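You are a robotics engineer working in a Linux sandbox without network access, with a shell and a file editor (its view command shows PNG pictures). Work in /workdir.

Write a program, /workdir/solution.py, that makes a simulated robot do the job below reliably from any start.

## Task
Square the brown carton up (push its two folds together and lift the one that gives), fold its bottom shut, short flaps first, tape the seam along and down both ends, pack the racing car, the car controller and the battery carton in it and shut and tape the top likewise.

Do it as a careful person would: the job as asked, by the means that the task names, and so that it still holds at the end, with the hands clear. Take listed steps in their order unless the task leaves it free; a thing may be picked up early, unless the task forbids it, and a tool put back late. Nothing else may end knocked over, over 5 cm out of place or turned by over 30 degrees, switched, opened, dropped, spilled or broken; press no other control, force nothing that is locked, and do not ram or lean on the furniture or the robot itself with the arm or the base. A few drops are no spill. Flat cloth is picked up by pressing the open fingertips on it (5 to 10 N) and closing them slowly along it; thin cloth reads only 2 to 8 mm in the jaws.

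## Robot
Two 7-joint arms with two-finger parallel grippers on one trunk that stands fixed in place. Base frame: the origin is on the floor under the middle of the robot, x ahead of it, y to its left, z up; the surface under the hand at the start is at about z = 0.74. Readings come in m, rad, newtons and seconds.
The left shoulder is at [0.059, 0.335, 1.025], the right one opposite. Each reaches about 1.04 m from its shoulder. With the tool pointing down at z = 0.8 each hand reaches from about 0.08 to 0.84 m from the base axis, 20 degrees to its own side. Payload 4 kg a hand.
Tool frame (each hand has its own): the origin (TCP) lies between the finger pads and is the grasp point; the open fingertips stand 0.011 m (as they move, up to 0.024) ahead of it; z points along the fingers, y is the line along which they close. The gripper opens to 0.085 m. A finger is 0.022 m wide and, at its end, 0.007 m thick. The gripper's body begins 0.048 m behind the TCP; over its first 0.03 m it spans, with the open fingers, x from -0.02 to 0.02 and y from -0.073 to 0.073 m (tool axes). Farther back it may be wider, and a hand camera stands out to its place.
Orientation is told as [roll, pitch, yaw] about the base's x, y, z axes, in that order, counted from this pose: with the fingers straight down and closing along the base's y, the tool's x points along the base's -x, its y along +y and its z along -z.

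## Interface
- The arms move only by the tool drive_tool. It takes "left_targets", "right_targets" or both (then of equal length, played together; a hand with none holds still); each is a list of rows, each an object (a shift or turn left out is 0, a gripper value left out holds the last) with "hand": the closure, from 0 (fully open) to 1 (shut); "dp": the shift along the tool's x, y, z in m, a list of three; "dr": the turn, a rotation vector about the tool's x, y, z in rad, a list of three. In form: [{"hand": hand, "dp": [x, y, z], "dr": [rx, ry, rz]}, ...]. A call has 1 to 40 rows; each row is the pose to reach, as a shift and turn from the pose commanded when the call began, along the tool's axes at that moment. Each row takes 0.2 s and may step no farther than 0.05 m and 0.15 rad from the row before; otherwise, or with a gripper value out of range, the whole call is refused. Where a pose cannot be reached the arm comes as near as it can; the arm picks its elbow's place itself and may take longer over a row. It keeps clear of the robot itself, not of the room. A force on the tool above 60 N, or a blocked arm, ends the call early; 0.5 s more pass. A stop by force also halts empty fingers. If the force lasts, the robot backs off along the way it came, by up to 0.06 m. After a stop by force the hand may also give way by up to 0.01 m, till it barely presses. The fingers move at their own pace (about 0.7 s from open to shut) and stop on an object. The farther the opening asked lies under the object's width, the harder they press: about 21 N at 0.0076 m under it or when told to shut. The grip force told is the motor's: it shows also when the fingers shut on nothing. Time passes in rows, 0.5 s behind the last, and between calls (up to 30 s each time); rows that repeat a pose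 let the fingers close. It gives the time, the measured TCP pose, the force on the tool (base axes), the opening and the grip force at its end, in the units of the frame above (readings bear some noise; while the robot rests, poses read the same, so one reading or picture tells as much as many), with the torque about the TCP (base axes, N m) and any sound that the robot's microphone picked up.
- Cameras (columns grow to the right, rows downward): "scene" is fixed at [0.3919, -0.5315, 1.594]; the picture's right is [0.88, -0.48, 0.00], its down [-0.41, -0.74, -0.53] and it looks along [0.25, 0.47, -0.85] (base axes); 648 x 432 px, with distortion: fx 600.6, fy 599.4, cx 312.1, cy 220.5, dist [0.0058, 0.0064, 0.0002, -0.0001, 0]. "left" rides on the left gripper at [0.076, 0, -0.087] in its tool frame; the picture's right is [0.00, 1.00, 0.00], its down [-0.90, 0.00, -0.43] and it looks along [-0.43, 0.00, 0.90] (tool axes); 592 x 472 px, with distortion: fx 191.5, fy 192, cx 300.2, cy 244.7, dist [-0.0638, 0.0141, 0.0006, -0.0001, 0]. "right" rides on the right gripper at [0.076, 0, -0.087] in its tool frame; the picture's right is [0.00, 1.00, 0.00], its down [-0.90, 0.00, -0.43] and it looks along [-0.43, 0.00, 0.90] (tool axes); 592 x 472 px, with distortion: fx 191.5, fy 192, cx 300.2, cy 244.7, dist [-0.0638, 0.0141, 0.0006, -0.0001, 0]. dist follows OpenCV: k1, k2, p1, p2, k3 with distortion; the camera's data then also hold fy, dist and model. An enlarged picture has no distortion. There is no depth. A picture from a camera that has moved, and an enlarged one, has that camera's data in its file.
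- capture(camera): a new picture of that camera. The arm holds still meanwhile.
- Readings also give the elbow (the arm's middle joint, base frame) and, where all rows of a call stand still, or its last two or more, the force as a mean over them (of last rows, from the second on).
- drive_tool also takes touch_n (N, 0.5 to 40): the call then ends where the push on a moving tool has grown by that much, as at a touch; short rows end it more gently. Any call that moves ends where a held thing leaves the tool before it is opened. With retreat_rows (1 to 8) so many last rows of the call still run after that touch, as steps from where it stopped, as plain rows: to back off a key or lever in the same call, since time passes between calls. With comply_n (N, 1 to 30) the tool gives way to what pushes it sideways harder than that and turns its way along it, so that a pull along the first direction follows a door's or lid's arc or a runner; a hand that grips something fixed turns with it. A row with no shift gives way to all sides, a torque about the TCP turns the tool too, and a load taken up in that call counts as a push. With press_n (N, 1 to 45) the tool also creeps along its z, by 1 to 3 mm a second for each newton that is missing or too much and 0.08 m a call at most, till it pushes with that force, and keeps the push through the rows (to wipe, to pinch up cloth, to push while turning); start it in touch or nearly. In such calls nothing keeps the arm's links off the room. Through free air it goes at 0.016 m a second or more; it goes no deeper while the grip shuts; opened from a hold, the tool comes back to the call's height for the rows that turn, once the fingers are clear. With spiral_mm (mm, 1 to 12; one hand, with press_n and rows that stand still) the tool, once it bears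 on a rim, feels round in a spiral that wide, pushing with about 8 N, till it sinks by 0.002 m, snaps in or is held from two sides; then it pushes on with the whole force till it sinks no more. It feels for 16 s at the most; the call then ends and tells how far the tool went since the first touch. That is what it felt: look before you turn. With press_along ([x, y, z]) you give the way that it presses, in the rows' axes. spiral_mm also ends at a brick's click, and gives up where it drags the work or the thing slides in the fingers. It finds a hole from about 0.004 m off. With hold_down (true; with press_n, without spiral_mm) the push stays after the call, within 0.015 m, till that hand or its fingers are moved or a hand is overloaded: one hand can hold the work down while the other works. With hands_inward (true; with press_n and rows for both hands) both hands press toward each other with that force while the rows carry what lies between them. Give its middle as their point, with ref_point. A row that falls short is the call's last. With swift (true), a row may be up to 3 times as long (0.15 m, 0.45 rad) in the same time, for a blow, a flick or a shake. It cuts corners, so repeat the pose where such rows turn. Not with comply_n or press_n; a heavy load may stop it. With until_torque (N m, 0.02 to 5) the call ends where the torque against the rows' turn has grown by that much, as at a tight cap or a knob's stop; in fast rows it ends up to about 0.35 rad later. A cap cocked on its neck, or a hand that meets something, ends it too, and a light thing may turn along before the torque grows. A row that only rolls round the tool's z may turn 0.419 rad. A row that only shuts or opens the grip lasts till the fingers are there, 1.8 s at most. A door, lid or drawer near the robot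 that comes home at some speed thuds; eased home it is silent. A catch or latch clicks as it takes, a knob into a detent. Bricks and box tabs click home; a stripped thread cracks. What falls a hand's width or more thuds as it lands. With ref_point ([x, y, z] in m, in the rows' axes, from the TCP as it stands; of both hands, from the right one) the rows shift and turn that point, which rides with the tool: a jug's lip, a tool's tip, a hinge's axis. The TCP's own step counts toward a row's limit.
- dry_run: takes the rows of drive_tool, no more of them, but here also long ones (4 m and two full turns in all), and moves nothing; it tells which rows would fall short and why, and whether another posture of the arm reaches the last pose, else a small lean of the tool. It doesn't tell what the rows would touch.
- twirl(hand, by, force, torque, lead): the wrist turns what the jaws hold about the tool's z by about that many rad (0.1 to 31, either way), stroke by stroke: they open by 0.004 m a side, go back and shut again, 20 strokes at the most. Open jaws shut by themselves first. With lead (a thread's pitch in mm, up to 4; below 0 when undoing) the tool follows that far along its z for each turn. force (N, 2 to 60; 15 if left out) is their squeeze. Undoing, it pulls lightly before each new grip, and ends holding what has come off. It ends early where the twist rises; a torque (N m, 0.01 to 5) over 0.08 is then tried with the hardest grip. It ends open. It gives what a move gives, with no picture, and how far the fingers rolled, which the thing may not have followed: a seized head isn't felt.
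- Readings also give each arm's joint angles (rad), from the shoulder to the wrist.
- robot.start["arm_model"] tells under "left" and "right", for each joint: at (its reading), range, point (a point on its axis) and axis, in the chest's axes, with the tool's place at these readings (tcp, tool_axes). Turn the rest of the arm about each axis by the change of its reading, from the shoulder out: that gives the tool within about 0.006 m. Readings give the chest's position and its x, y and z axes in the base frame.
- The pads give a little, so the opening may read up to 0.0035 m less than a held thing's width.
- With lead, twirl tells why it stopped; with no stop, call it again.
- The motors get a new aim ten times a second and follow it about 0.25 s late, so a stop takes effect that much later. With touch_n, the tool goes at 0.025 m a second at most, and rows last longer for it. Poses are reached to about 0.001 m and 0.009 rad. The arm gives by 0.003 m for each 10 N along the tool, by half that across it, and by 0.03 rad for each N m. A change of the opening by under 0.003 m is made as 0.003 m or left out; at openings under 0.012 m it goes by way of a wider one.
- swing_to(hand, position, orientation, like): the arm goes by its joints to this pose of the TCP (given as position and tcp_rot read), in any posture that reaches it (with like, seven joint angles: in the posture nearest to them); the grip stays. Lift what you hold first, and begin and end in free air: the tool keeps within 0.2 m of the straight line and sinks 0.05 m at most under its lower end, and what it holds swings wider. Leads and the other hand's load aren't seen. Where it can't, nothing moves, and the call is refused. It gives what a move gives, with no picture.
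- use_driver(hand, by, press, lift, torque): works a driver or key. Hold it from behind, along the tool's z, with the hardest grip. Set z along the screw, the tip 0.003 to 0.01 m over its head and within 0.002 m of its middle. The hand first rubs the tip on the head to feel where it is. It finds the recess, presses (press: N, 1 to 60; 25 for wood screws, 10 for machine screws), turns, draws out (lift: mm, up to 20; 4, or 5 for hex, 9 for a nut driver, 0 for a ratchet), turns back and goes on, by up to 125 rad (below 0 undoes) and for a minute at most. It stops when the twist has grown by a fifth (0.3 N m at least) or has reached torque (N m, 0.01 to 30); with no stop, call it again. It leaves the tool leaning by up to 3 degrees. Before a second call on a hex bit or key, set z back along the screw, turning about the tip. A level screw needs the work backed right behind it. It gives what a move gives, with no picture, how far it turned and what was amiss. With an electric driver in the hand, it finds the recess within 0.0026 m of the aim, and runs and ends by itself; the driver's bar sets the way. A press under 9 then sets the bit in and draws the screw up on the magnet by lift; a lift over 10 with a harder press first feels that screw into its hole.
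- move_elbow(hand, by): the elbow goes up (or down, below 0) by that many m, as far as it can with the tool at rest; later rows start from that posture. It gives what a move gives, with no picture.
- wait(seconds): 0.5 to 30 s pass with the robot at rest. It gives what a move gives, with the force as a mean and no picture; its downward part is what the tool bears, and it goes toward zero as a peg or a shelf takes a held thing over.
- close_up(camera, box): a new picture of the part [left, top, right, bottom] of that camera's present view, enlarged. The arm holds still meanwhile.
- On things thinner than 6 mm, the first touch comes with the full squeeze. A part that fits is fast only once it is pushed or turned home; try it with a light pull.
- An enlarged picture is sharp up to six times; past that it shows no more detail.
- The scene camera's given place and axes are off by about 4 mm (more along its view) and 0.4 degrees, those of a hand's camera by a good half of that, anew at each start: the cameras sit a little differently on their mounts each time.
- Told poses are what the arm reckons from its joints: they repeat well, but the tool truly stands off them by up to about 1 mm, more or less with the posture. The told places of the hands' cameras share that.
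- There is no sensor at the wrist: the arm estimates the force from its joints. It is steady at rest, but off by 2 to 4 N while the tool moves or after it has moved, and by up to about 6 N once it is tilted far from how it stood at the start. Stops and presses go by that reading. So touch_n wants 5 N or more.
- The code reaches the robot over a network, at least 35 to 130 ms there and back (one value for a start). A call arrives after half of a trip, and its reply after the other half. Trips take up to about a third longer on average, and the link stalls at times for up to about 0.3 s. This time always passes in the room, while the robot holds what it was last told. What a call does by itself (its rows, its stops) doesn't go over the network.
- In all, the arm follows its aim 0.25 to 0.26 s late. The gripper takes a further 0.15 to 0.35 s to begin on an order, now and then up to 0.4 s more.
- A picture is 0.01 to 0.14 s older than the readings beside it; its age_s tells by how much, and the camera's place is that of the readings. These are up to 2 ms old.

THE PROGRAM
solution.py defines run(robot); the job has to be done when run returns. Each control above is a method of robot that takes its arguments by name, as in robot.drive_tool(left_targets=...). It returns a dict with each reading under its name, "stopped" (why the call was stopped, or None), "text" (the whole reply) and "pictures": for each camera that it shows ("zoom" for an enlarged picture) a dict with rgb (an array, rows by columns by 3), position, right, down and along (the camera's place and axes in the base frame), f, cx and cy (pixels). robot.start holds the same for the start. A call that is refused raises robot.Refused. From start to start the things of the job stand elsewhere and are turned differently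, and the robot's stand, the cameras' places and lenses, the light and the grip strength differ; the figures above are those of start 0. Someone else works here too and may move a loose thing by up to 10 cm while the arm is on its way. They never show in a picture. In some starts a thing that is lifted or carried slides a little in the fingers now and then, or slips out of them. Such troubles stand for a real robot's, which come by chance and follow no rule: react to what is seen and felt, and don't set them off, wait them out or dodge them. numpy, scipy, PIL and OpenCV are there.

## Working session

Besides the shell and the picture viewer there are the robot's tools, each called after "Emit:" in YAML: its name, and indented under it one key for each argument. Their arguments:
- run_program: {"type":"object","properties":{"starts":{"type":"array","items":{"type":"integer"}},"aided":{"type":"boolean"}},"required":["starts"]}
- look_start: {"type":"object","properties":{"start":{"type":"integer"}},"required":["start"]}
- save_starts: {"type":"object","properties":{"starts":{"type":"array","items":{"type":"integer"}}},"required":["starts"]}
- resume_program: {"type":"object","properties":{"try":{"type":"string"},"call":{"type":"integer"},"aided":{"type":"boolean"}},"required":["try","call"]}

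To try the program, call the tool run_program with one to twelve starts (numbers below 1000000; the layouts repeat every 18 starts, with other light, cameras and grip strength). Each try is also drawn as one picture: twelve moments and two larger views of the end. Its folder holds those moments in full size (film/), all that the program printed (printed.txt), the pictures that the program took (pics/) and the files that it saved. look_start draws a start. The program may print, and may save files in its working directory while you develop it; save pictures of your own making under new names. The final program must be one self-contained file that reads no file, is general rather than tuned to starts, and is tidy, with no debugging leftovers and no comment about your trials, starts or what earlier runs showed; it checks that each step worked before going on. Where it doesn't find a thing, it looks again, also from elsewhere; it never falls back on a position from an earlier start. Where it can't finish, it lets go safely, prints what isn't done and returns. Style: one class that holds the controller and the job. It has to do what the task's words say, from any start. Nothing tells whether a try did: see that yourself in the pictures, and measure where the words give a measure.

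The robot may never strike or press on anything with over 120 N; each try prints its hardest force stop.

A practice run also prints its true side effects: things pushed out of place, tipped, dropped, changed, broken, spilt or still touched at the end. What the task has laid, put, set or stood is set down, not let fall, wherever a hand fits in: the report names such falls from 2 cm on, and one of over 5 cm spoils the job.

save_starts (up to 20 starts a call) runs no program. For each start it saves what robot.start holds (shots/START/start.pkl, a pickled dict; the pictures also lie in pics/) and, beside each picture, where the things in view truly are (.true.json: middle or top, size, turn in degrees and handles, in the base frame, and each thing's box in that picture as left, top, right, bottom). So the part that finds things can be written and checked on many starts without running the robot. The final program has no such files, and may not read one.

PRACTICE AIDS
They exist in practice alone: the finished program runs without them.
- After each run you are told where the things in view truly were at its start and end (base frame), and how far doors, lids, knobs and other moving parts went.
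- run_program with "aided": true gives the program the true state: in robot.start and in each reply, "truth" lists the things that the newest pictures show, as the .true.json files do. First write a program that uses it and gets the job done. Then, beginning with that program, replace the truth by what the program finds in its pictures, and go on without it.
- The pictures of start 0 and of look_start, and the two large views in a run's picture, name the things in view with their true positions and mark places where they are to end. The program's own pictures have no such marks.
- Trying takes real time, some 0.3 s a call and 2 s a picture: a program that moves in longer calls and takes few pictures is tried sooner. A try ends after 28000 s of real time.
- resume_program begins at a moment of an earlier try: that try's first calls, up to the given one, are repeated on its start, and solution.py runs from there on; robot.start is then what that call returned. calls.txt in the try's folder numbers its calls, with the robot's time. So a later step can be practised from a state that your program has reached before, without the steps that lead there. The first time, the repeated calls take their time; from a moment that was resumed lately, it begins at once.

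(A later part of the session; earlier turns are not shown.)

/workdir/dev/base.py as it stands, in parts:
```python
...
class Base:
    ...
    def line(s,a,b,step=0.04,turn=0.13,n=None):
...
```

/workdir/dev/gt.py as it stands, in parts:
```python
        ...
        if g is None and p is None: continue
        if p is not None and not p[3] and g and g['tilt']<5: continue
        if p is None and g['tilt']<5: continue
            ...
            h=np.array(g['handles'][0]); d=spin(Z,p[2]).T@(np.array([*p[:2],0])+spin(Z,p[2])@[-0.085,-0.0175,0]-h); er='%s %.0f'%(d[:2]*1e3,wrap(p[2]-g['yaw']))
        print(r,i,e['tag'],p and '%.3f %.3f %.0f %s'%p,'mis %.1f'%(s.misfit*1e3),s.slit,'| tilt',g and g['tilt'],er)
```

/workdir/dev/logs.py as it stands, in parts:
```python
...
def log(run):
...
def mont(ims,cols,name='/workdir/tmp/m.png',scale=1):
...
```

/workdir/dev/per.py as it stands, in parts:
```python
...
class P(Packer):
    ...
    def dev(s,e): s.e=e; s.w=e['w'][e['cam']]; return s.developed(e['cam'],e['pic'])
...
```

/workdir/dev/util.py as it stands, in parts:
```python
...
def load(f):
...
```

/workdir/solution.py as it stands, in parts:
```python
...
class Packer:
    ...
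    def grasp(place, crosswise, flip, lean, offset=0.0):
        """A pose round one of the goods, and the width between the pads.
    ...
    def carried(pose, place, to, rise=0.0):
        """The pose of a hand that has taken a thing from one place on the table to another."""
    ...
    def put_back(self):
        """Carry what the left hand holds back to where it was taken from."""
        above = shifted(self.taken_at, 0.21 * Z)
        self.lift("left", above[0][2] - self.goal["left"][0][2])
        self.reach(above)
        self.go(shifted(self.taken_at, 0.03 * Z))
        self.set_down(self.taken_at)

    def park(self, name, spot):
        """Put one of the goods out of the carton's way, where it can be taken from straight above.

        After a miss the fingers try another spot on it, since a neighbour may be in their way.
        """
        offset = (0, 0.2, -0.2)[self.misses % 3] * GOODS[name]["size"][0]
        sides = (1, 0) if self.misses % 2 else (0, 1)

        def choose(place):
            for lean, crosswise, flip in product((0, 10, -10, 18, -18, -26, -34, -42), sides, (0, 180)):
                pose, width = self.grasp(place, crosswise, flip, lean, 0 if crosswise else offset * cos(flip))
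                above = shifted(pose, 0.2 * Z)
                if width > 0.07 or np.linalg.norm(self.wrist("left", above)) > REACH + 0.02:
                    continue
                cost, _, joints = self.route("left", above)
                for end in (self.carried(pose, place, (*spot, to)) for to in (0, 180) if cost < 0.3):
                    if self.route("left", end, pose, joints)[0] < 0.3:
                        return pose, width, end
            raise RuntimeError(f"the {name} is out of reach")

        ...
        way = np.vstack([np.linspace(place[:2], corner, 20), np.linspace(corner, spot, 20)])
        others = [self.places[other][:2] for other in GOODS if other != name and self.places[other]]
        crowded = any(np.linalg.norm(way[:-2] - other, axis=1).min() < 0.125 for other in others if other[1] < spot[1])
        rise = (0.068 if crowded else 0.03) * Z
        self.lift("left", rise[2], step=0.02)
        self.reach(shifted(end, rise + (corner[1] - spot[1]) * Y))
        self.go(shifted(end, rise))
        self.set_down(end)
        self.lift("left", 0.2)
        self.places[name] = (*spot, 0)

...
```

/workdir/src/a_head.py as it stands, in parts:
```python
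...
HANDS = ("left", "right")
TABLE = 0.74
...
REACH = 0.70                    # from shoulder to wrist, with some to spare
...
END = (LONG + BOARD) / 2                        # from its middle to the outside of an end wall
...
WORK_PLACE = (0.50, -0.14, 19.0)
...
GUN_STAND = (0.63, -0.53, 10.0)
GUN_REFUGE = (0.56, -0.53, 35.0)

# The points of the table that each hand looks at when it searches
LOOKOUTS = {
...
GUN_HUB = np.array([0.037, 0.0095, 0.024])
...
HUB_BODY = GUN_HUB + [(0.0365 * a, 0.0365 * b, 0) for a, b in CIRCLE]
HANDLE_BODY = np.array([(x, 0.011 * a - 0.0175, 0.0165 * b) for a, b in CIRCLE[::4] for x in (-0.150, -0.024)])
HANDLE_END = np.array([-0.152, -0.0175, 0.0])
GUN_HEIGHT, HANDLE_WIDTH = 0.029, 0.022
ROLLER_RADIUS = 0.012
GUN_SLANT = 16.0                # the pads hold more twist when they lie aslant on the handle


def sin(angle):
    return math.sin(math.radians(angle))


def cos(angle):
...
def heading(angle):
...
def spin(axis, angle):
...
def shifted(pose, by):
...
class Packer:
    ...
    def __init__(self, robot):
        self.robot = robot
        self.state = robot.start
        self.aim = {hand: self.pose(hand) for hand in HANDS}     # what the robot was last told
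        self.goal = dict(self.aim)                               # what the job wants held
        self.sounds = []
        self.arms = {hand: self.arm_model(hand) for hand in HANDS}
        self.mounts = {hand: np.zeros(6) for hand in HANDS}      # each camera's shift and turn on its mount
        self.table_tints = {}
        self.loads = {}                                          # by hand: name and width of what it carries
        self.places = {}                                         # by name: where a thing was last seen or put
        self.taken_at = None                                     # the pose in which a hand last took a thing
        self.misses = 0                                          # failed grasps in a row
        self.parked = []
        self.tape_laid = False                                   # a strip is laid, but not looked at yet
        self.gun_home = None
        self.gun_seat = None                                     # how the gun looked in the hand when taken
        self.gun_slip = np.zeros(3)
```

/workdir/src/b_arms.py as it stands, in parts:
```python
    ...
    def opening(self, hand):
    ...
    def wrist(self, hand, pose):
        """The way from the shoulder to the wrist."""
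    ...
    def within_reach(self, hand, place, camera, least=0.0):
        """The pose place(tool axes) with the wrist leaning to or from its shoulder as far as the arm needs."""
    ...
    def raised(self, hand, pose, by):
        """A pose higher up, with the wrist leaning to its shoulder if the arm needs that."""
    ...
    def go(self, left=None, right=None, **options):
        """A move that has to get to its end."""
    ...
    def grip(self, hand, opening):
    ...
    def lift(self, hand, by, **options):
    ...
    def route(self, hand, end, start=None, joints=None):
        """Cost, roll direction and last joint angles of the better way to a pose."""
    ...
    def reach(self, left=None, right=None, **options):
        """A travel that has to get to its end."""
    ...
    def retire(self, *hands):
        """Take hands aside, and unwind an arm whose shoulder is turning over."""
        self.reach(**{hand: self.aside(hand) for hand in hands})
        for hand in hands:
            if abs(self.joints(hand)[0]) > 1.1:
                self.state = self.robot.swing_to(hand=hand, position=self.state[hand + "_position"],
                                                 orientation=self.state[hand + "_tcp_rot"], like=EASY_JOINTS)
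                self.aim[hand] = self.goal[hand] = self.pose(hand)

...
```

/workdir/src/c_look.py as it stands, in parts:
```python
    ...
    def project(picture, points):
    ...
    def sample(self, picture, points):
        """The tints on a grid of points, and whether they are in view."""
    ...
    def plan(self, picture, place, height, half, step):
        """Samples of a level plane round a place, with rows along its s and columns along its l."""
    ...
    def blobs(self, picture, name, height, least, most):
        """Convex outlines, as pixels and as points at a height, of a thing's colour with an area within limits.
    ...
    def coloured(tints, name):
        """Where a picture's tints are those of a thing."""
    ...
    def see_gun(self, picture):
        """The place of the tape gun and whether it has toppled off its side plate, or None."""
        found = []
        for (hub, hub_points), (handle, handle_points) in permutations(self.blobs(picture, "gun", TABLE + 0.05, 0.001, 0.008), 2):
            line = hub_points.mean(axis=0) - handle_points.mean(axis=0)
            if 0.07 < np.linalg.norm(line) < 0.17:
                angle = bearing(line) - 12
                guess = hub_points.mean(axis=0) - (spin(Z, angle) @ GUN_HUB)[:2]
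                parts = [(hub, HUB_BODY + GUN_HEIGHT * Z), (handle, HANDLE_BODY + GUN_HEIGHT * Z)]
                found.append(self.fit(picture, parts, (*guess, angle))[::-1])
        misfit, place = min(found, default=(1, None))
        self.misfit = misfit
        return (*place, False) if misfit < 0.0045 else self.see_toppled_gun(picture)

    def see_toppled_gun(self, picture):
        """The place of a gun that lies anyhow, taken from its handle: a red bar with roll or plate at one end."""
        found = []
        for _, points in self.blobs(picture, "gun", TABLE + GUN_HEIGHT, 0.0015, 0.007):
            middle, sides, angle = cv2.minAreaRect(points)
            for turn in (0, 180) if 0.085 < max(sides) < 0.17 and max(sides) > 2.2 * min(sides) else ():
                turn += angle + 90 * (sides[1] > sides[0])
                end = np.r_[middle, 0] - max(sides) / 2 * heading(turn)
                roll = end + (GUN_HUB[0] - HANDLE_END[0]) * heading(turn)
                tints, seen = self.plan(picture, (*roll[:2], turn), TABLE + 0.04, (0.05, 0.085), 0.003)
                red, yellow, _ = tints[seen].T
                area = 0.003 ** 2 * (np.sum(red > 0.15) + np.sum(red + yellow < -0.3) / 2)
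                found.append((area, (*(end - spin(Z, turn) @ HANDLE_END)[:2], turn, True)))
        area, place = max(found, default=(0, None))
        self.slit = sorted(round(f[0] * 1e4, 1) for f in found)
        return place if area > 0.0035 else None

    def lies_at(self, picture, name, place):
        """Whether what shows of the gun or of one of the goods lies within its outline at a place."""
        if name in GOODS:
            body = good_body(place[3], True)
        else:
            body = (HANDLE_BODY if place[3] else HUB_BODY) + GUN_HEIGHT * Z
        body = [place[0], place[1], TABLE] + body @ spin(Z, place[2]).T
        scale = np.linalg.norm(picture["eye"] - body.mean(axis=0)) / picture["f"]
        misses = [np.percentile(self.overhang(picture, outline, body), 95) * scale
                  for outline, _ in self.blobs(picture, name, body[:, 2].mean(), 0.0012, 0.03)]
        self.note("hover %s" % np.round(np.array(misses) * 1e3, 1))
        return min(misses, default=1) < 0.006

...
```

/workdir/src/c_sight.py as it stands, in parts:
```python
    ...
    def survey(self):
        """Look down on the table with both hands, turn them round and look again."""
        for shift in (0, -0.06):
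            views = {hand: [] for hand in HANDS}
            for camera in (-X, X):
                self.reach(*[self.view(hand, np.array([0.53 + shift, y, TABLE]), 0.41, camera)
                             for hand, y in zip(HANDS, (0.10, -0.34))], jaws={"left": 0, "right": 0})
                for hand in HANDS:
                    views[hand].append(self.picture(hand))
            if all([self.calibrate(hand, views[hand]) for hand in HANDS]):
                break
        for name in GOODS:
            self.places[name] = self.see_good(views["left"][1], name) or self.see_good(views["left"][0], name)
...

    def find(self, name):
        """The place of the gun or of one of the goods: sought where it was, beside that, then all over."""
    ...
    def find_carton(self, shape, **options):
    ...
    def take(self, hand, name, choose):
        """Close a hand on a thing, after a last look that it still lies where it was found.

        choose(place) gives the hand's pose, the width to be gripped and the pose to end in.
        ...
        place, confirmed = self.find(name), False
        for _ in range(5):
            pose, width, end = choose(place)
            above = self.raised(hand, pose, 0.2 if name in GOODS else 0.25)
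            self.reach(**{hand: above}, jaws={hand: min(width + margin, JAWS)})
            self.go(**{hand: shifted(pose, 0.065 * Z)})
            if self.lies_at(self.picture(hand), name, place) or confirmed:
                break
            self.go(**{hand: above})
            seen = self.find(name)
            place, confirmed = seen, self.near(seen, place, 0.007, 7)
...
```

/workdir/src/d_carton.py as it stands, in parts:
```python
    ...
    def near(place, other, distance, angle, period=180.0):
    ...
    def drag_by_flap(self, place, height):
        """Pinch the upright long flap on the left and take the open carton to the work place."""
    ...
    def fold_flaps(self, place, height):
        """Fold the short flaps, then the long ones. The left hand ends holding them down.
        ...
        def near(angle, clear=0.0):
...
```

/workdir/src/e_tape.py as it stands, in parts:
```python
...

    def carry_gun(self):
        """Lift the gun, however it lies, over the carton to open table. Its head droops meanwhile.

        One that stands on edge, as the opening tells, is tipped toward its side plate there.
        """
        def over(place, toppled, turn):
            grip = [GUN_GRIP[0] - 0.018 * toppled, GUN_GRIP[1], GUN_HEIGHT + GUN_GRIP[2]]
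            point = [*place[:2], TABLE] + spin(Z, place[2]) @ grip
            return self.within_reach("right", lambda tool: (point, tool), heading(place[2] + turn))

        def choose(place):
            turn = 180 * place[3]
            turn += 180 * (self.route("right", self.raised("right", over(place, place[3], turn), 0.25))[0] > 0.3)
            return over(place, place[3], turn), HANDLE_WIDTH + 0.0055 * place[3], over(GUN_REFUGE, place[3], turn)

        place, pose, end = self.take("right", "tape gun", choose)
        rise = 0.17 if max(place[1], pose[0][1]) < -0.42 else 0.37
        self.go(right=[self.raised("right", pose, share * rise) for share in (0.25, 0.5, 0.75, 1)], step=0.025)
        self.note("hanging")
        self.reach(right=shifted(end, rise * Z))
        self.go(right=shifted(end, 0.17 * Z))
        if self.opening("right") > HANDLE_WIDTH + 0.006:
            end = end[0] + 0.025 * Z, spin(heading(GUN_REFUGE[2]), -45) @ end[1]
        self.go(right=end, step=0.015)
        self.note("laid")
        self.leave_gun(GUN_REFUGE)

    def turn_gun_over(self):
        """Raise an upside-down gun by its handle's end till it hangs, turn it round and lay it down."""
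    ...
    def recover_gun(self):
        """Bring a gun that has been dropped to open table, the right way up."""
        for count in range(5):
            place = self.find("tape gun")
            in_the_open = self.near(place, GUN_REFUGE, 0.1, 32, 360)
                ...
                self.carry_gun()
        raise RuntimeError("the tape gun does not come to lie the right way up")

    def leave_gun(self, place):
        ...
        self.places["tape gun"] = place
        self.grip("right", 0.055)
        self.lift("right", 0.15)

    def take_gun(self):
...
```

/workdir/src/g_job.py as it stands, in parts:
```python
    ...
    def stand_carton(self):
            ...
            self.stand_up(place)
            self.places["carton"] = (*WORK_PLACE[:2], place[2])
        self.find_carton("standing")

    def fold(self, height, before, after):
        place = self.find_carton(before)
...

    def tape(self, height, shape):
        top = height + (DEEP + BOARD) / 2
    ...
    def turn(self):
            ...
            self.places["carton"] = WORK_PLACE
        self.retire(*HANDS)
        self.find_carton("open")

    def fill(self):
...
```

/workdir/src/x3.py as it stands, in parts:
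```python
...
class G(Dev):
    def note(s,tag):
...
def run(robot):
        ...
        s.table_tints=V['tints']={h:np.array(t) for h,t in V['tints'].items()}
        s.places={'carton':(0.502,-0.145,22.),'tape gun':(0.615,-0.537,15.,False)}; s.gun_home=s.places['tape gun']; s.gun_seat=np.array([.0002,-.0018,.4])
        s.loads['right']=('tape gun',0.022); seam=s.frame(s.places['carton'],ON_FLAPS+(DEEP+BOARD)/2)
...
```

```bash
cd /workdir/dev; python3 - <<'EOF'
import pickle,numpy as np
np.set_printoptions(precision=2,suppress=True,linewidth=200)
for k in range(36):
    s=pickle.load(open('/workdir/shots/%d/start.pkl'%k,'rb'))
    L,R=np.array(s['left_joint angles']),np.array(s['right_joint angles'])
    if k<2 or max(abs(L[0]),abs(R[0]),abs(L[2])-.3,abs(R[2])-.3)>0.9 or min(L[5],R[5])<0.8: print(k,L,R,np.array(s['left_position']),np.array(s['right_position']))
EOF
python3 mv.py 075_start23 0 16 pq | cut -c1-200;  python3 mv.py 075_start23 244 270 pq | cut -c1-250; grep -n swing ../runs/075_start23/calls.txt | head; grep -n -m3 -B1 -A1 ' 19[5-9]\.' ../runs/075_start21/calls.txt | cut -c1-100
```

```text
0 [-0.1   0.32 -0.74  1.47  0.21  1.44  2.5 ] [-0.25  0.55 -0.9   1.41  0.43  1.39  2.48] [0.43 0.16 1.08] [ 0.51 -0.2   1.02]
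1 [ 0.42  0.76 -0.26  0.74  0.18  1.66  2.55] [ 0.7   0.49  1.25  1.55 -0.46  1.45 -2.57] [0.58 0.04 1.05] [ 0.49 -0.37  1.04]
4 [ 0.12  0.59 -0.53  1.31  0.29  1.32  2.5 ] [-0.83  0.64 -1.54  1.58  0.64  1.54  2.42] [0.53 0.12 0.99] [ 0.45 -0.31  1.05]
6 [-0.05  0.33 -0.71  1.44  0.22  1.45  2.48] [-0.59  0.6  -1.36  1.42  0.58  1.58  2.42] [0.44 0.15 1.08] [ 0.48 -0.26  1.07]
8 [-0.53  0.64 -1.28  1.51  0.61  1.45  2.37] [-0.1   0.33 -0.75  1.51  0.23  1.39  2.48] [0.49 0.24 1.02] [ 0.43 -0.16  1.06]
10 [ 0.13  0.38 -0.57  1.42  0.2   1.4   2.44] [-0.83  0.63 -1.54  1.58  0.63  1.55  2.43] [0.45 0.11 1.05] [ 0.45 -0.31  1.06]
14 [ 0.88  0.34  0.14  1.44 -0.05  1.37  2.4 ] [ 0.74  0.46  1.48  1.63 -0.46  1.48 -2.36] [0.38 0.01 1.05] [ 0.44 -0.42  1.06]
17 [-0.25  0.41 -1.05  1.44  0.36  1.49  2.35] [-0.5   0.38 -1.25  1.49  0.36  1.52  2.4 ] [0.43 0.15 1.08] [ 0.42 -0.2   1.1 ]
20 [ 0.33  0.38 -0.35  1.26  0.13  1.52  2.48] [ 0.64  0.61  1.33  1.58 -0.6   1.43 -2.41] [0.45 0.09 1.09] [ 0.5  -0.39  1.01]
22 [ 0.05  0.33 -0.61  1.38  0.19  1.49  2.49] [-0.6   0.57 -1.27  1.52  0.55  1.45  2.46] [0.44 0.13 1.09] [ 0.48 -0.26  1.04]
23 [ 0.33  0.41 -0.38  1.31  0.15  1.45  2.45] [ 2.14 -0.73  1.36  1.68  0.71  1.62  2.35] [0.45 0.08 1.07] [ 0.43 -0.33  1.06]
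24 [ 0.26  0.37 -0.41  1.33  0.15  1.47  2.48] [-0.85  0.68 -1.58  1.64  0.68  1.52  2.38] [0.45 0.1  1.08] [ 0.44 -0.31  1.04]
25 [-0.61  0.47 -1.45  1.52  0.46  1.56  2.3 ] [-0.25  0.53 -0.86  1.46  0.41  1.33  2.51] [0.41 0.21 1.09] [ 0.5  -0.2   1.01]
26 [-0.42  0.61 -1.2   1.41  0.57  1.49  2.39] [ 0.01  0.56 -0.61  1.38  0.32  1.3   2.52] [0.5  0.22 1.04] [ 0.52 -0.15  0.99]
30 [-0.69  0.52 -1.26  1.58  0.5   1.41  2.53] [-0.04  0.55 -0.67  1.37  0.34  1.33  2.51] [0.46 0.29 1.04] [ 0.52 -0.16  1.01]
1.7 survey:736 p[ 606.  100. 1062.] q[ 0.28  0.75 -0.34  0.73  0.23  1.69  2.64] p[ 606. -340. 1062.] q[ 2.58 -0.92  1.66  1.03  0.95  1.83  2.62]  
7.5 survey:736 p[ 454.  100. 1064.] q[ 0.72  0.35  0.29  1.38 -0.1   1.42 -0.44] p[ 454. -340. 1062.] q[ 2.37 -0.28  2.24  1.59  0.22  1.38 -0.16]  
9.6 find:758 p[ 640.   98. 1069.] q[ 0.49  0.68  0.28  0.83 -0.19  1.5  -0.28] p[ 454. -340. 1063.] q[ 2.37 -0.28  2.23  1.59  0.22  1.38 -0.16]  
11.7 find:758 p[ 443.   80. 1083.] q[ 0.77  0.35  0.29  1.32 -0.09  1.49 -0.49] p[ 454. -340. 1063.] q[ 2.37 -0.28  2.23  1.59  0.22  1.38 -0.16]  
13.5 find:761 p[ 341.  -76. 1013.] q[ 1.09  0.47  0.19  1.36 -0.08  1.32 -0.89] p[ 454. -340. 1063.] q[ 2.37 -0.28  2.23  1.59  0.22  1.38 -0.16]  
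16.0 find:758 p[ 640.   98. 1069.] q[ 0.48  0.68  0.26  0.83 -0.18  1.49 -0.29] p[ 454. -340. 1063.] q[ 2.37 -0.28  2.23  1.59  0.22  1.38 -0.16]  
244.5 fold_flaps:1036 p[ 496. -122.  935.] q[ 0.45  0.91 -0.82  1.04  0.62  1.31  0.09] p[ 393. -166. 1079.] q[ 2.47 -0.86  0.85  2.05  1.09  1.62  2.73]  
246.1 fold_flaps:1037 p[ 496. -122.  935.] q[ 0.45  0.91 -0.82  1.04  0.62  1.31  0.09] p[ 439. -214. 1078.] q[ 2.62 -1.39  0.49  1.87  1.2   2.05  3.06] right hand out of reach, approached as far as the  
247.3 let_go:1437 p[ 496. -122.  935.] q[ 0.45  0.91 -0.82  1.04  0.62  1.31  0.09] p[ 439. -214. 1078.] q[ 2.62 -1.39  0.5   1.87  1.2   2.05  3.06]  
248.7 let_go:1438 p[ 494. -119.  962.] q[ 0.45  0.88 -0.83  1.    0.6   1.37  0.11] p[ 432. -223. 1098.] q[ 2.6  -1.34  0.47  1.84  1.16  2.06  3.06] right hand out of reach, approached as far as the  
249.9 let_go:1439 p[ 494. -119. 1080.] q[ 0.56  0.84 -0.81  0.64  0.56  1.71  0.21] p[ 432. -223. 1097.] q[ 2.6  -1.34  0.47  1.84  1.16  2.06  3.06]  
257.7 retire:394 p[ 460.  240. 1060.] q[-0.36  0.34 -0.81  1.51  0.25  1.39  0.07] p[ 460. -480. 1079.] q[ 1.94 -0.52  1.82  1.45  0.5   1.55 -0.1 ]  
267.7 look_for_carton:773 p[ 460.  240. 1060.] q[-0.36  0.34 -0.81  1.51  0.25  1.39  0.07] p[ 523. -211. 1153.] q[ 0.04  0.44 -0.39  0.98  0.17  1.75  1.54]  
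122:122 264.2 s swing_to
94-94 188.0 s drive_tool
95:95 196.5 s drive_tool
96:96 197.5 s drive_tool
97-97 201.0 s drive_tool
```

```bash
cd /workdir/dev; grep -E '^t3[0-4][0-9] ' ../runs/075_start31/dev.txt | cut -c1-150 | head -24; echo; grep -E -A14 '^t609' ../runs/075_start32/dev.txt | cut -c1-150 | head -18; for s in 20 24 32; do grep -B4 'TROUBLE.*gun slipped' ../runs/075_start$s/dev.txt | cut -c1-110; done
```

```text
t302    edge L [-0.5  2.1 15.7] R [ 0.6 -3.2  2.4] w 51.7 22.8 rip
t302 inhand #28 [ 4.2 -0.9  2.8] mis 0.3 err [-1.1  1.6 -2.7] true beta 3.6
t304    round L [-0.4  2.  15.3] R [ 0.8 -3.3 -2.8] w 51.7 22.1 
t306    in L [-0.1  1.8 14.9] R [-4.6 -4.8 -3.2] w 51.7 23.1 
t308    down L [-0.2  2.  15.2] R [-4.5 -4.1 -1.8] w 51.7 23.5 
t310    cut50 L [ 0.2  1.5 14.8] R [-1.1 -4.5 -4. ] w 52.0 22.8 snap
t316    off L [-0.4 -0.5  0. ] R [-1.9 -3.9 -3.6] w 59.8 22.4 
t318 inhand #29 [7.1 2.9 5.9] mis 0.3 err [-0.8 -0.1 -4.2] true beta 4.8
t336 see #30 bottom up 0.498 -0.143 20 True err [ 0.  -0.3  0.1] sc 1.39 [10. 12. 12. 12.] 1.1 wall 91 z 0.876 
t341 tape #31 -1 False [46. 51. 56. 56. 60. 62.  2.  2.  1.]
t343 tape #32 -1 False [45. 48. 50. 51. 51. 53.  1.  2.  3.]
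t343 TROUBLE the tape does not cover the seam and both ends []
t347 STEP tape

t609   STOP [('tape_far_wall', 1178)] stopped in row 3 (right hand): the held thing
t609 TROUBLE a move ended early: the tape gun slipped out of the fingers [('tape', 1390), ('tape_far_wall', 1178)]
t616 STEP tape
t622 see #63 gun 0.519 -0.289 348 err [14.9 32.3  8.6] mis 1000.0
t625 see #64 gun 0.512 -0.317 335 err [ 8.3  4.5 -4. ] mis 1000.0
t626 see #65 gun 0.514 -0.313 338 err [10.2  8.3 -0.7] mis 1000.0
t633    hover [15.1] L [ 0.5 -1.2 -0.4] R [ 0.2  0.3 -1.3] w 49.9 57.2 
t633 hover #66 tape gun False err [10.2  8.3 -0.7]
t640 see #67 gun 0.514 -0.313 338 err [ 9.6  7.6 -1. ] mis 1000.0
t646    hover [15.6] L [ 0.1 -1.1  0. ] R [ 1.2 -0.3 -0.8] w 49.9 57.2 
t646 hover #68 tape gun False err [ 9.6  7.6 -1. ]
t651    took L [-0.1 -1.2 -0.1] R [ 1.  -1.3  5.3] w 49.9 58.0 
t651 TROUBLE the fingers have not closed on the tape gun [('tape', 1385), ('recover_gun', 1128), ('carry_gun', 1085)]
t661 STEP tape
t664 see #70 gun 0.513 -0.313 339 err [9.4 7.9 0.1] mis 1000.0
t664 see #71 gun 0.513 -0.313 339 err [9.4 8.  0.1] mis 1000.0
t668    cut50 L [0.1 2.7 8.3] R [-2.9 -2.7 -3.8] w 50.3 22.0 snap
t674    off L [-0.5 -0.5 -1.6] R [-2.4 -2.  -2.2] w 59.7 22.0 
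t676 inhand #68 [-0.4  3.4 -1.2] mis 0.8 err [-1.5 -0.3 -3.3] true beta -1.4
t678   STOP [('return_gun', 1164)] stopped in row 4 (right hand): the held thing
t678 TROUBLE a move ended early: the tape gun slipped out of the fingers [('tape', 1393), ('return_gun', 1164)
t590 hover #55 tape gun True err [-0.2  1.8 -0.2]
t595    took L [-3.2  2.  20.6] R [1.9 1.  2.5] w 51.2 22.0 
t595 inhand #56 [0.1 1.2 1. ] mis 0.4 err [-1.8 -1.8 -3.2] true beta 0.4
t601   STOP [('take_gun', 1146)] stopped in row 1 (right hand): the held thing
t601 TROUBLE a move ended early: the tape gun slipped out of the fingers [('tape', 1389), ('take_gun', 1146), 
t596 hover #60 tape gun True err [-2.2 -0.4 -0.1]
t601    took L [-1.4  0.5 17.5] R [-0.1 -0.8  1.8] w 51.5 22.1 
t601 inhand #61 [ 2.5 -3.8  0.2] mis 0.5 err [-1.9 -0.1 -2.9] true beta 0.1
t609   STOP [('tape_far_wall', 1178)] stopped in row 3 (right hand): the held thing
t609 TROUBLE a move ended early: the tape gun slipped out of the fingers [('tape', 1390), ('tape_far_wall', 11
```

```bash
cd /workdir/runs; for s in 19 20 21 22 24 25 29 31 32 33; do grep -E '  (pressed|wall|round|in|down|cut5.) ' 075_start$s/dev.txt | awk -v s=$s '{ if($2=="pressed") printf("\n%s %s",s,$1); match($0,/R \[[^]]*\]/); r=substr($0,RSTART+3,RLENGTH-4); split(r,a," "); w=$0; sub(/.* w [0-9.]+ /,"",w); if($2=="round") x0=a[1]; printf(" | %s %.1f %s",$2,a[1],w)}' | head -4; done | grep . | cut -c1-200; grep -h ' tape #' 075_*/dev.txt | grep False | grep -v 075_start31 | wc -l; grep ' tape #' 075_*/dev.txt | grep False | cut -c1-100
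```

```text
19 t287 | pressed 3.2 22.0 rip | wall 0.5 22.4 rip | round -2.8 22.0  | in -7.3 22.9 rip | down -7.5 23.1 rip | cut50 -7.4 22.9 snap
19 t624 | pressed 2.7 22.4 rip | wall 1.6 22.9 rip | round -1.8 22.0  | in -9.9 22.9 rip | down -10.0 23.1 rip, snap, rip | cut50 -5.9 22.4 snap
20 t308 | pressed 6.0 22.4 rip | wall 5.1 22.4 rip | round -0.2 22.0  | in -6.7 22.0 rip | down -8.2 22.4 rip | cut50 -6.0 22.0 snap
20 t640 | pressed 6.5 22.4 rip | wall 6.5 22.4 rip | round -1.0 22.0  | in -7.5 22.0 rip | down -7.8 22.0 rip | cut50 -2.9 22.0 snap
21 t273 | pressed 6.5 22.4 rip | wall 6.8 22.7 rip | round 0.9 21.9  | in -3.7 21.9 rip | down -3.5 22.4 rip | cut50 0.1 22.4 snap
21 t369 | pressed 5.3 22.4 rip | wall 7.0 22.4 rip | round 0.3 21.9  | in -4.7 22.4 rip | down -2.9 22.7 rip | cut50 -2.8 22.4 snap
21 t469 | pressed 7.5 22.4 rip | wall 6.6 22.4 rip | round 1.7 21.9  | in -5.5 22.7 rip | down -3.7 22.7 rip | cut50 -3.7 22.7 snap
22 t276 | pressed 1.3 22.4 rip | wall -0.4 22.8 rip | round -3.6 22.0  | in -6.5 23.2  | down -5.7 23.6 rip | cut50 -5.5 22.8 snap
22 t580 | pressed 1.5 22.8 rip | wall -0.3 23.2 rip | round -2.0 22.0  | in -7.1 22.8 rip | down -6.4 23.2 rip | cut50 -5.7 22.8 snap
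24 t283 | pressed 5.7 22.3  | wall 7.2 22.3 rip, rip | round -0.4 22.0  | in -6.8 22.3 rip | down -5.3 22.3 rip | cut50 -3.0 22.3 snap
24 t676 | pressed 8.2 22.3 rip, snap, rip, snap, rip | wall 6.1 22.3 snap, rip, rip | round 0.3 22.0  | in -8.9 22.3 rip | down -6.3 22.3 rip | cut50 -1.2 22.3 snap, rip, snap, rip snap
25 t299 | pressed 6.6 22.3 rip | wall 5.3 22.9 rip | round 0.4 22.0  | in -3.5 23.2 rip | down -4.0 23.5 rip | cut50 -2.3 22.9 snap
25 t609 | pressed 8.3 22.3 rip | wall 7.3 22.9 rip | round 2.0 22.0  | in -3.3 22.9 rip | down -5.0 23.2 rip | cut50 -1.1 22.3 snap, rip snap
29 t265 | pressed 3.1 22.4 rip | wall 3.5 22.8 rip, rip | round -2.4 22.0  | in -7.8 23.2 rip | down -6.6 23.6 rip | cut50 -5.2 22.8 snap
29 t561 | pressed 4.9 22.4 rip | wall 4.8 22.8 rip | round -1.0 22.0  | in -7.0 23.2 rip | down -7.2 23.2 rip, snap, rip | cut50 -5.1 22.8 snap
31 t281 | pressed 5.5 22.8 rip | wall 2.8 22.8 rip | round 0.8 22.1  | in -4.6 23.1  | down -4.5 23.5  | cut50 -1.1 22.8 snap
31 t383 | pressed 5.3 22.8 rip | wall 3.2 22.8 rip | round -1.1 22.1  | in -4.5 23.1 rip | down -3.5 23.5  | cut50 -5.2 22.8 snap
31 t743 | pressed 4.8 22.8 rip, snap, rip | wall 3.0 22.8 snap, rip, rip | round -2.0 22.1  | in -5.9 23.1 rip | down -5.4 23.5 rip, snap, rip | cut50 -4.3 22.4 snap
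32 t273 | pressed 8.5 22.4  | wall 7.3 22.4 rip, rip | round 2.8 22.1  | in -4.1 22.9 rip | down -1.5 22.9 rip | cut50 -3.1 22.4 snap
33 t275 | pressed 6.7 22.4 rip | wall 7.1 22.4 rip | round 0.9 22.0  | in -4.8 22.0 rip | down -5.2 22.4 rip | cut50 -2.7 22.4 snap
33 t586 | pressed 7.6 22.4 rip | wall 7.5 22.4 rip | round 1.2 22.0  | in -4.6 22.0 rip | down -6.1 22.4 rip | cut50 -3.0 22.0 snap
3
075_start22/dev.txt:t333 tape #30 -1 False [-15.  -3.  13.  29.  44.  53.  63.  56.  11.]
075_start31/dev.txt:t341 tape #31 -1 False [46. 51. 56. 56. 60. 62.  2.  2.  1.]
075_start31/dev.txt:t343 tape #32 -1 False [45. 48. 50. 51. 51. 53.  1.  2.  3.]
```

```bash
cd /workdir/dev; cat > tw.py <<'EOF'
from per import *
# tw.py RUN... : rectified end walls from the tape check pictures (last pair of each run, or all with -a)
ims=[]
for r in [a for a in sys.argv[1:] if a[0]!='-']:
    L=log(r); s=P(); E=[(i,e) for i,e in enumerate(L) if e['tag']=='tape']
    for i,e in (E if '-a' in sys.argv else E[-2:]):
        s.mounts[e['cam']]=e['mount']; s.table_tints[e['cam']]=e['tint']; pic=s.dev(e); (top,S,l),end=e['seam']
        run=np.arange(-0.05,0.11,0.0007)[:,None,None]; ac=np.arange(-0.045,0.045,0.0007)[:,None]
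        px=s.project(pic,top+end*(END+run.clip(None,0))*S-run.clip(0)*Z+ac*l).astype(np.float32)
        im=cv2.remap(pic['rgb'],px,None,cv2.INTER_CUBIC); im=np.clip(im*1.5,0,255).astype(np.uint8)
        for k in range(0,101,20): y=int((k+50)/0.7); cv2.line(im,(0,y),(6,y),(0,255,0),1)
        cv2.putText(im,'%s %s'%(r[-2:],'far' if end>0 else 'near'),(2,12),0,0.4,(0,255,255),1); ims.append(im)
mont(ims,8)
EOF
python3 tw.py -a 075_start31 075_start24 075_start19
```

```text
(no output)
```

View /workdir/tmp/m.png

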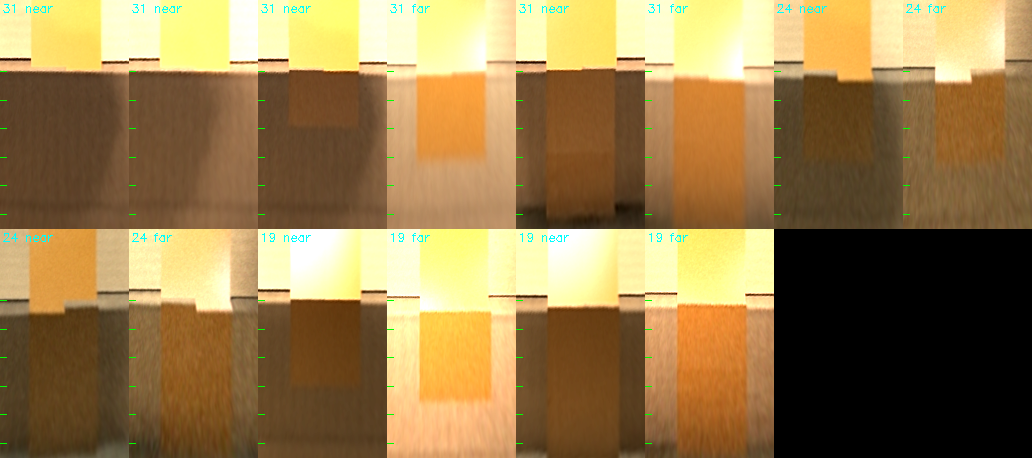

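```bash
cd /workdir
cd dev; cat > t3.py <<'EOF'
from per import *
ims=[]
np.set_printoptions(precision=2,suppress=True,linewidth=200)
for r,ii in (('075_start32',(64,65,66)),('074_start10',(8,9,10)),('072_start10',(6,7))):
    L=log(r); s=P()
    for i in ii:
        e=L[i]; s.mounts['right']=e['mount']; s.table_tints['right']=e['tint']; pic=s.dev(e); g=e['truth']['red tape gun']
        c=np.array(g['centre']); u,l=heading(g['yaw']),heading(g['yaw']+90)
        pts=np.r_[c[:2],TABLE+0.08]+np.arange(0.16,-0.19,-0.0014)[:,None,None]*u+np.arange(0.09,-0.09,-0.0014)[:,None]*l
        px=s.project(pic,pts).astype(np.float32); im=cv2.remap(pic['rgb'],px,None,cv2.INTER_CUBIC)
        t,seen=s.sample(pic,pts); m=(t[...,0]>0.12)&(t[...,1]>0.1)&seen; im2=im.copy(); im2[m]=(0,0,255); im2[s.coloured(t,'gun')]=(0,255,0)
        ims.append(np.vstack([im,im2])); print(r,i,t[60:120:12,64].T.ravel())
mont(ims,8)
EOF
python3 t3.py
```

```text
075_start32 64 [ 0.32  0.27  0.22  0.19  0.29  0.65  0.58  0.24  0.05  0.43 -0.45  0.03  0.23  0.24 -0.22]
075_start32 65 [ 0.33  0.28  0.28  0.19  0.29  0.68  0.49  0.44  0.05  0.45 -0.61 -0.13 -0.07  0.11 -0.26]
075_start32 66 [-0.01 -0.01  0.    0.34  0.35 -0.15 -0.17 -0.17  0.67  0.69 -1.54 -1.44 -1.48 -0.78 -1.1 ]
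074_start10 8 [ 0.32  0.29  0.13  0.3   0.3   0.69  0.4  -0.04  0.41  0.52 -0.79 -0.27  0.2  -0.29 -0.47]
074_start10 9 [ 0.32  0.28  0.12  0.3   0.3   0.76  0.4  -0.07  0.43  0.49 -0.95 -0.33  0.19 -0.36 -0.5 ]
074_start10 10 [-0.06 -0.03 -0.05  0.29  0.31 -0.26 -0.29 -0.24  0.52  0.5  -1.41 -1.37 -1.4  -0.7  -0.94]
072_start10 6 [ 0.31  0.31  0.45  0.4   0.31  0.52  0.58  0.43  0.44  0.59 -0.3  -0.31 -0.45 -0.4  -0.37]
072_start10 7 [ 0.35  0.31  0.27  0.28  0.26  0.77  0.54  0.38  0.43  0.26 -1.09 -0.62 -0.5  -0.59 -0.55]
```

View /workdir/tmp/m.png

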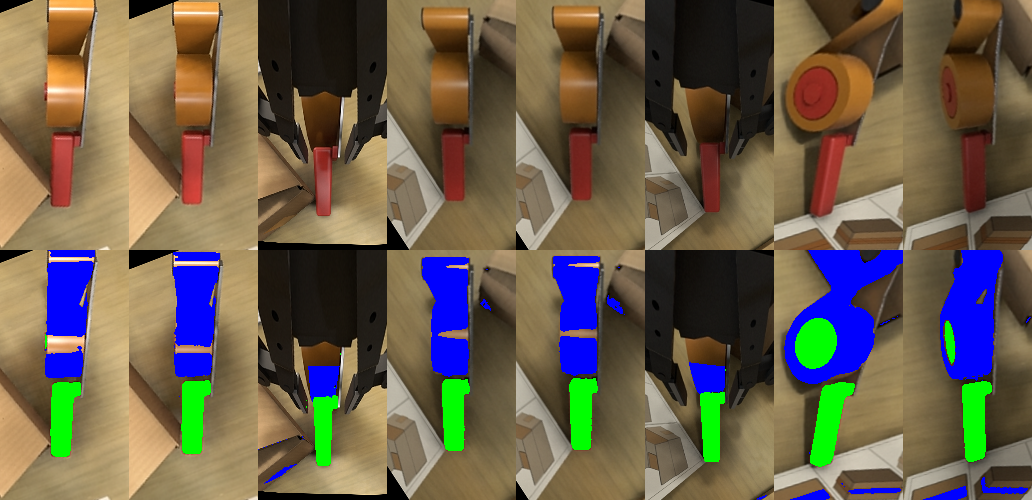

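```bash
cd /workdir; python3 - <<'EOF'
import sys; sys.path.insert(0,'dev'); from sub import sub
def between(name,a,b,new):
    s=open('src/%s.py'%name).read(); i=s.index(a); j=s.index(b,i); open('src/%s.py'%name,'w').write(s[:i]+new+s[j:])
sub('c_look',('"""The place of the tape gun and whether it has toppled off its side plate, or None."""','"""The place of the tape gun and what it lies on (side plate, hub or edge), or None."""'),
 ("return (*place, False) if misfit",'return (*place, "plate") if misfit'),
 ("(HANDLE_BODY if place[3] else HUB_BODY)",'(HUB_BODY if place[3] == "plate" else HANDLE_BODY)'))
between('c_look','    def see_toppled_gun','    def lies_at','''    def see_toppled_gun(self, picture):
        """The same from its handle alone: a red bar with the tape roll or the pale plate at one end."""
        found = []
        for _, points in self.blobs(picture, "gun", TABLE + GUN_HEIGHT, 0.0015, 0.007):
            middle, sides, angle = cv2.minAreaRect(points)
            for turn in (0, 180) if 0.085 < max(sides) < 0.17 and max(sides) > 2.2 * min(sides) else ():
                turn += angle + 90 * (sides[1] > sides[0])
                origin = np.r_[middle, 0] - spin(Z, turn) @ (HANDLE_END + max(sides) / 2 * X)
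                roll = origin + spin(Z, turn) @ [GUN_HUB[0], HANDLE_END[1], 0]
                tints, seen = self.plan(picture, (*roll[:2], turn), TABLE + 0.06, (0.05, 0.085), 0.003)
                red, yellow, _ = np.moveaxis(tints * seen[..., None], 2, 0)
                share = np.mean(red > 0.15) + np.mean(red + yellow < -0.3) / 2
                rim = ((red > 0.2) & (yellow > 0.3)).mean(axis=0)
                band = np.convolve(rim, np.ones(15) / 15, "same")
                on_edge = band.max() > 0.5
                origin += on_edge * 0.003 * (band.argmax() - len(band) // 2) * heading(turn + 90)
                self.slit = round(share, 2), round(band.max(), 2), band.argmax() - len(band) // 2
                found.append((share, (*origin[:2], turn, "edge" if on_edge else "hub")))
        share, place = max(found, default=(0, None))
        return place if share > 0.2 else None

''')
between('e_tape','    def carry_gun','    def turn_gun_over','''    def carry_gun(self):
        """Lift the gun, however it lies, over the carton to open table.

        One that stands on edge is taken by its roll, and is tipped there toward its side plate.
        """
        def over(place, side, turn):
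            point = [*place[:2], TABLE] + spin(Z, place[2]) @ GUN_HOLDS[side][0]
            return self.within_reach("right", lambda tool: (point, tool), heading(place[2] + turn))

        def choose(place):
            side = place[3]
            turn = 180 * (side != "plate")
            turn += 180 * (self.route("right", self.raised("right", over(place, side, turn), 0.25))[0] > 0.3)
            return over(place, side, turn), GUN_HOLDS[side][1], over(GUN_TIPPING if side == "edge" else GUN_REFUGE, side, turn)

        place, pose, end = self.take("right", "tape gun", choose)
        rise = 0.17 if max(place[1], pose[0][1]) < -0.42 else 0.35
        self.go(right=[self.raised("right", pose, share * rise) for share in (0.25, 0.5, 0.75, 1)], step=0.025)
        self.note("hanging")
        self.reach(right=shifted(end, rise * Z))
        self.go(right=shifted(end, 0.17 * Z))
        if place[3] == "edge":
            end = end[0] - 0.005 * Z, spin(heading(GUN_TIPPING[2]), 55) @ end[1]
        self.go(right=end, step=0.015)
        self.note("laid")
        self.leave_gun(GUN_REFUGE)

''')
between('e_tape','        for count in range(5):\n            place = self.find("tape gun")','        raise RuntimeError("the tape gun does not come','''        for _ in range(5):
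            place = self.find("tape gun")
            if place[3] == "plate" and self.near(place, GUN_REFUGE, 0.1, 65, 360):
                return
            if place[3] == "hub" and self.near(place, GUN_REFUGE, 0.05, 15, 360):
                self.turn_gun_over()
            else:
                self.carry_gun()
''')
sub('e_tape',('''        self.grip("right", 0.055)
        self.lift("right", 0.15)
''','''        self.grip("right", self.opening("right") + 0.033)
        back = shifted(self.goal["right"], -0.07 * self.goal["right"][1][:, 2])
        self.go(right=[back, shifted(back, 0.09 * Z)], step=0.025)
'''))
sub('a_head',("GUN_REFUGE = (0.56, -0.53, 35.0)\n","GUN_REFUGE = (0.56, -0.53, 35.0)\nGUN_TIPPING = (0.54, -0.47, 0.0)\n"),
("ROLLER_RADIUS = 0.012\n",'''ROLLER_RADIUS = 0.012
GUN_HOLDS = {                   # by what it lies on: where to lift it from above, and its width there
    "plate": ((-0.040, -0.0175, 0.026), HANDLE_WIDTH),
    "hub": ((-0.058, -0.0175, 0.026), HANDLE_WIDTH),
    "edge": ((0.022, -0.0205, 0.075), 0.057),
}
'''),
("        self.tape_laid = False ","        self.flaps_bent = False                                  # folding has begun, but has not been finished\n        self.tape_laid = False "))
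sub('b_arms',("whose shoulder is turning over","whose shoulder or wrist is turning over"),("if abs(self.joints(hand)[0]) > 1.1:","if abs(self.joints(hand)[0]) > 1.1 or self.joints(hand)[5] < 0:"))
sub('c_sight',('''        for shift in (0, -0.06):
            views''','''        self.retire(*HANDS)
        for shift in (0, -0.06):
            views'''))
between('g_job','    def fold(self','    def tape(self','''    def bring_carton(self, height, shape):
        for _ in range(5):
            place = self.find_carton(shape)
            if self.near(place, WORK_PLACE, 0.01, 3):
                return
            self.drag_by_flap(place, height)
            self.retire("left")
            self.places["carton"] = WORK_PLACE
        raise RuntimeError("the carton does not come to the work place")

    def fold(self, height, before, after):
        if not self.flaps_bent:
            self.bring_carton(height, before)
        self.flaps_bent = True
        self.fold_flaps(self.places["carton"], height)
        self.retire("right")
        self.find_carton(after, held=True)
        self.flaps_bent = False

''')
sub('g_job',('''            self.places["carton"] = (*WORK_PLACE[:2], place[2])
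''','''            self.places["carton"] = (*WORK_PLACE[:2], place[2])
        self.retire(*HANDS)
'''))
sub('f_goods',('''        After a miss the fingers try another spot on it, since a neighbour may be in their way.
''','''        The hand leans along a far thing, or else sideways. After a miss the fingers try another
        spot on it, since a neighbour may be in their way.
'''),('''            for lean, crosswise, flip in product((0, 10, -10, 18, -18, -26, -34, -42), sides, (0, 180)):
                pose, width = self.grasp(place, crosswise, flip, lean, 0 if crosswise else offset * cos(flip))
                above = shifted(pose, 0.2 * Z)
                if width > 0.07 or np.linalg.norm(self.wrist("left", above)) > REACH + 0.02:
                    continue
                cost, _, joints = self.route("left", above)
                for end in (self.carried(pose, place, (*spot, to)) for to in (0, 180) if cost < 0.3):
''','''            for tilted, lean, crosswise, flip in product((0, 1), (0, 10, -10, 18, -18, -26, -34), sides, (0, 180)):
                level, width = self.grasp(place, crosswise, flip, lean, 0 if crosswise else offset * cos(flip))
                pose = shifted(self.raised("left", level, 0.075), -0.07 * Z) if tilted else level
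                if width > 0.07 or np.linalg.norm(self.wrist("left", shifted(pose, 0.07 * Z))) > REACH + 0.02:
                    continue
                cost, _, joints = self.route("left", self.raised("left", pose, 0.2))
                for end in (self.carried(level, place, (*spot, to)) for to in (0, 180) if cost < 0.3):
'''),('''        self.lift("left", 0.2)
        self.places[name]''','''        self.lift("left", 0.2)
        self.places[name]'''),
('''        above = shifted(self.taken_at, 0.21 * Z)
        self.lift("left", above[0][2] - self.goal["left"][0][2])
''','''        above = self.raised("left", self.taken_at, 0.21)
        self.go(self.raised("left", self.goal["left"], above[0][2] - self.goal["left"][0][2]))
'''))
EOF
sed -i "s/(0.615,-0.537,15.,False)/(0.615,-0.537,15.,'plate')/" src/x3.py
cd dev; sed -i "s/and not p\[3\] and/and p[3]=='plate' and/; s/,s.slit,/,/" gt.py; python3 gt.py '059_start6|07[124]|075_start32' | grep -v 'tilt None\|None mis' | sed 's/np.float64//g'| cut -c1-150
```

```text
059_start6 61 gun 0.557 -0.434 35 hub mis 1000.0 | tilt 176 [ 8.  -0.6] -0
059_start6 62 gun 0.557 -0.433 35 hub mis 1000.0 | tilt 176 [ 9.4 -0.9] 0
059_start6 63 gun 0.557 -0.435 34 hub mis 1000.0 | tilt 176 [7.3 0. ] -1
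059_start6 69 gun 0.557 -0.434 35 hub mis 1000.0 | tilt 176 [ 8.1 -1. ] -0
059_start6 70 gun 0.557 -0.433 36 hub mis 1000.0 | tilt 176 [ 9.1 -1.1] 1
059_start6 71 gun 0.557 -0.435 33 hub mis 1000.0 | tilt 176 [6.9 0.8] -2
071_start10 4 gun 0.780 -0.346 261 hub mis 1000.0 | tilt 176 [10.7  1.6] 1
071_start10 5 gun 0.780 -0.345 260 hub mis 1000.0 | tilt 176 [9.7 2. ] 0
072_start10 3 gun 0.682 -0.277 153 edge mis 12.4 | tilt 66 [14.4 14.6] -15
072_start10 6 gun 0.688 -0.278 150 edge mis 8.6 | tilt 66 [ 6.5 17.6] -18
072_start10 7 gun 0.691 -0.291 171 edge mis 1000.0 | tilt 66 [ 7.9 -4.5] 3
074_start10 7 gun 0.742 -0.135 232 edge mis 1000.0 | tilt 90 [17.6  9.6] -4
074_start10 8 gun 0.748 -0.135 234 edge mis 1000.0 | tilt 90 [15.1  9.2] -2
074_start10 9 gun 0.746 -0.134 235 edge mis 1000.0 | tilt 90 [16.4  4.9] -1
074_start10 11 gun 0.746 -0.134 235 edge mis 1000.0 | tilt 90 [16.3  4.6] -1
074_start10 14 gun 0.749 -0.137 233 edge mis 1000.0 | tilt 90 [15.2  9.9] -2
074_start10 15 gun 0.746 -0.134 237 edge mis 1000.0 | tilt 90 [16.3 -0.1] 2
074_start10 17 gun 0.746 -0.135 235 edge mis 1000.0 | tilt 90 [16.7  3.5] 0
075_start32 63 gun 0.519 -0.289 348 hub mis 1000.0 | tilt 90 [14.9  2.8] 9
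075_start32 64 gun 0.517 -0.306 335 edge mis 1000.0 | tilt 90 [13.9  8.1] -4
075_start32 65 gun 0.516 -0.307 338 edge mis 1000.0 | tilt 90 [14.8  0.5] -1
075_start32 67 gun 0.516 -0.308 338 edge mis 1000.0 | tilt 90 [14.4  0.2] -1
075_start32 70 gun 0.516 -0.307 339 edge mis 1000.0 | tilt 90 [14.  -0.6] 0
075_start32 71 gun 0.516 -0.307 339 edge mis 1000.0 | tilt 90 [14.  -0.5] 0
075_start32 73 gun 0.517 -0.308 339 edge mis 1000.0 | tilt 90 [15.1 -0.4] -0
075_start32 76 gun 0.516 -0.308 339 edge mis 1000.0 | tilt 90 [14.8  0.2] -0
075_start32 77 gun 0.516 -0.308 339 edge mis 1000.0 | tilt 90 [14.7  0.3] -0
075_start32 79 gun 0.516 -0.307 339 edge mis 1000.0 | tilt 90 [14.4  0.3] -0
075_start32 82 gun 0.516 -0.309 336 edge mis 1000.0 | tilt 90 [14.1  1.8] -2
075_start32 83 gun 0.517 -0.308 337 edge mis 1000.0 | tilt 90 [14.4  1. ] -1
075_start32 85 gun 0.517 -0.307 338 edge mis 1000.0 | tilt 90 [14.4  0.4] -0
075_start32 88 gun 0.517 -0.307 336 edge mis 1000.0 | tilt 90 [13.8  1.2] -2
075_start32 89 gun 0.517 -0.307 337 edge mis 1000.0 | tilt 90 [14.3  0. ] -1
075_start32 91 gun 0.518 -0.307 338 edge mis 1000.0 | tilt 90 [14.4 -0.4] -0
```

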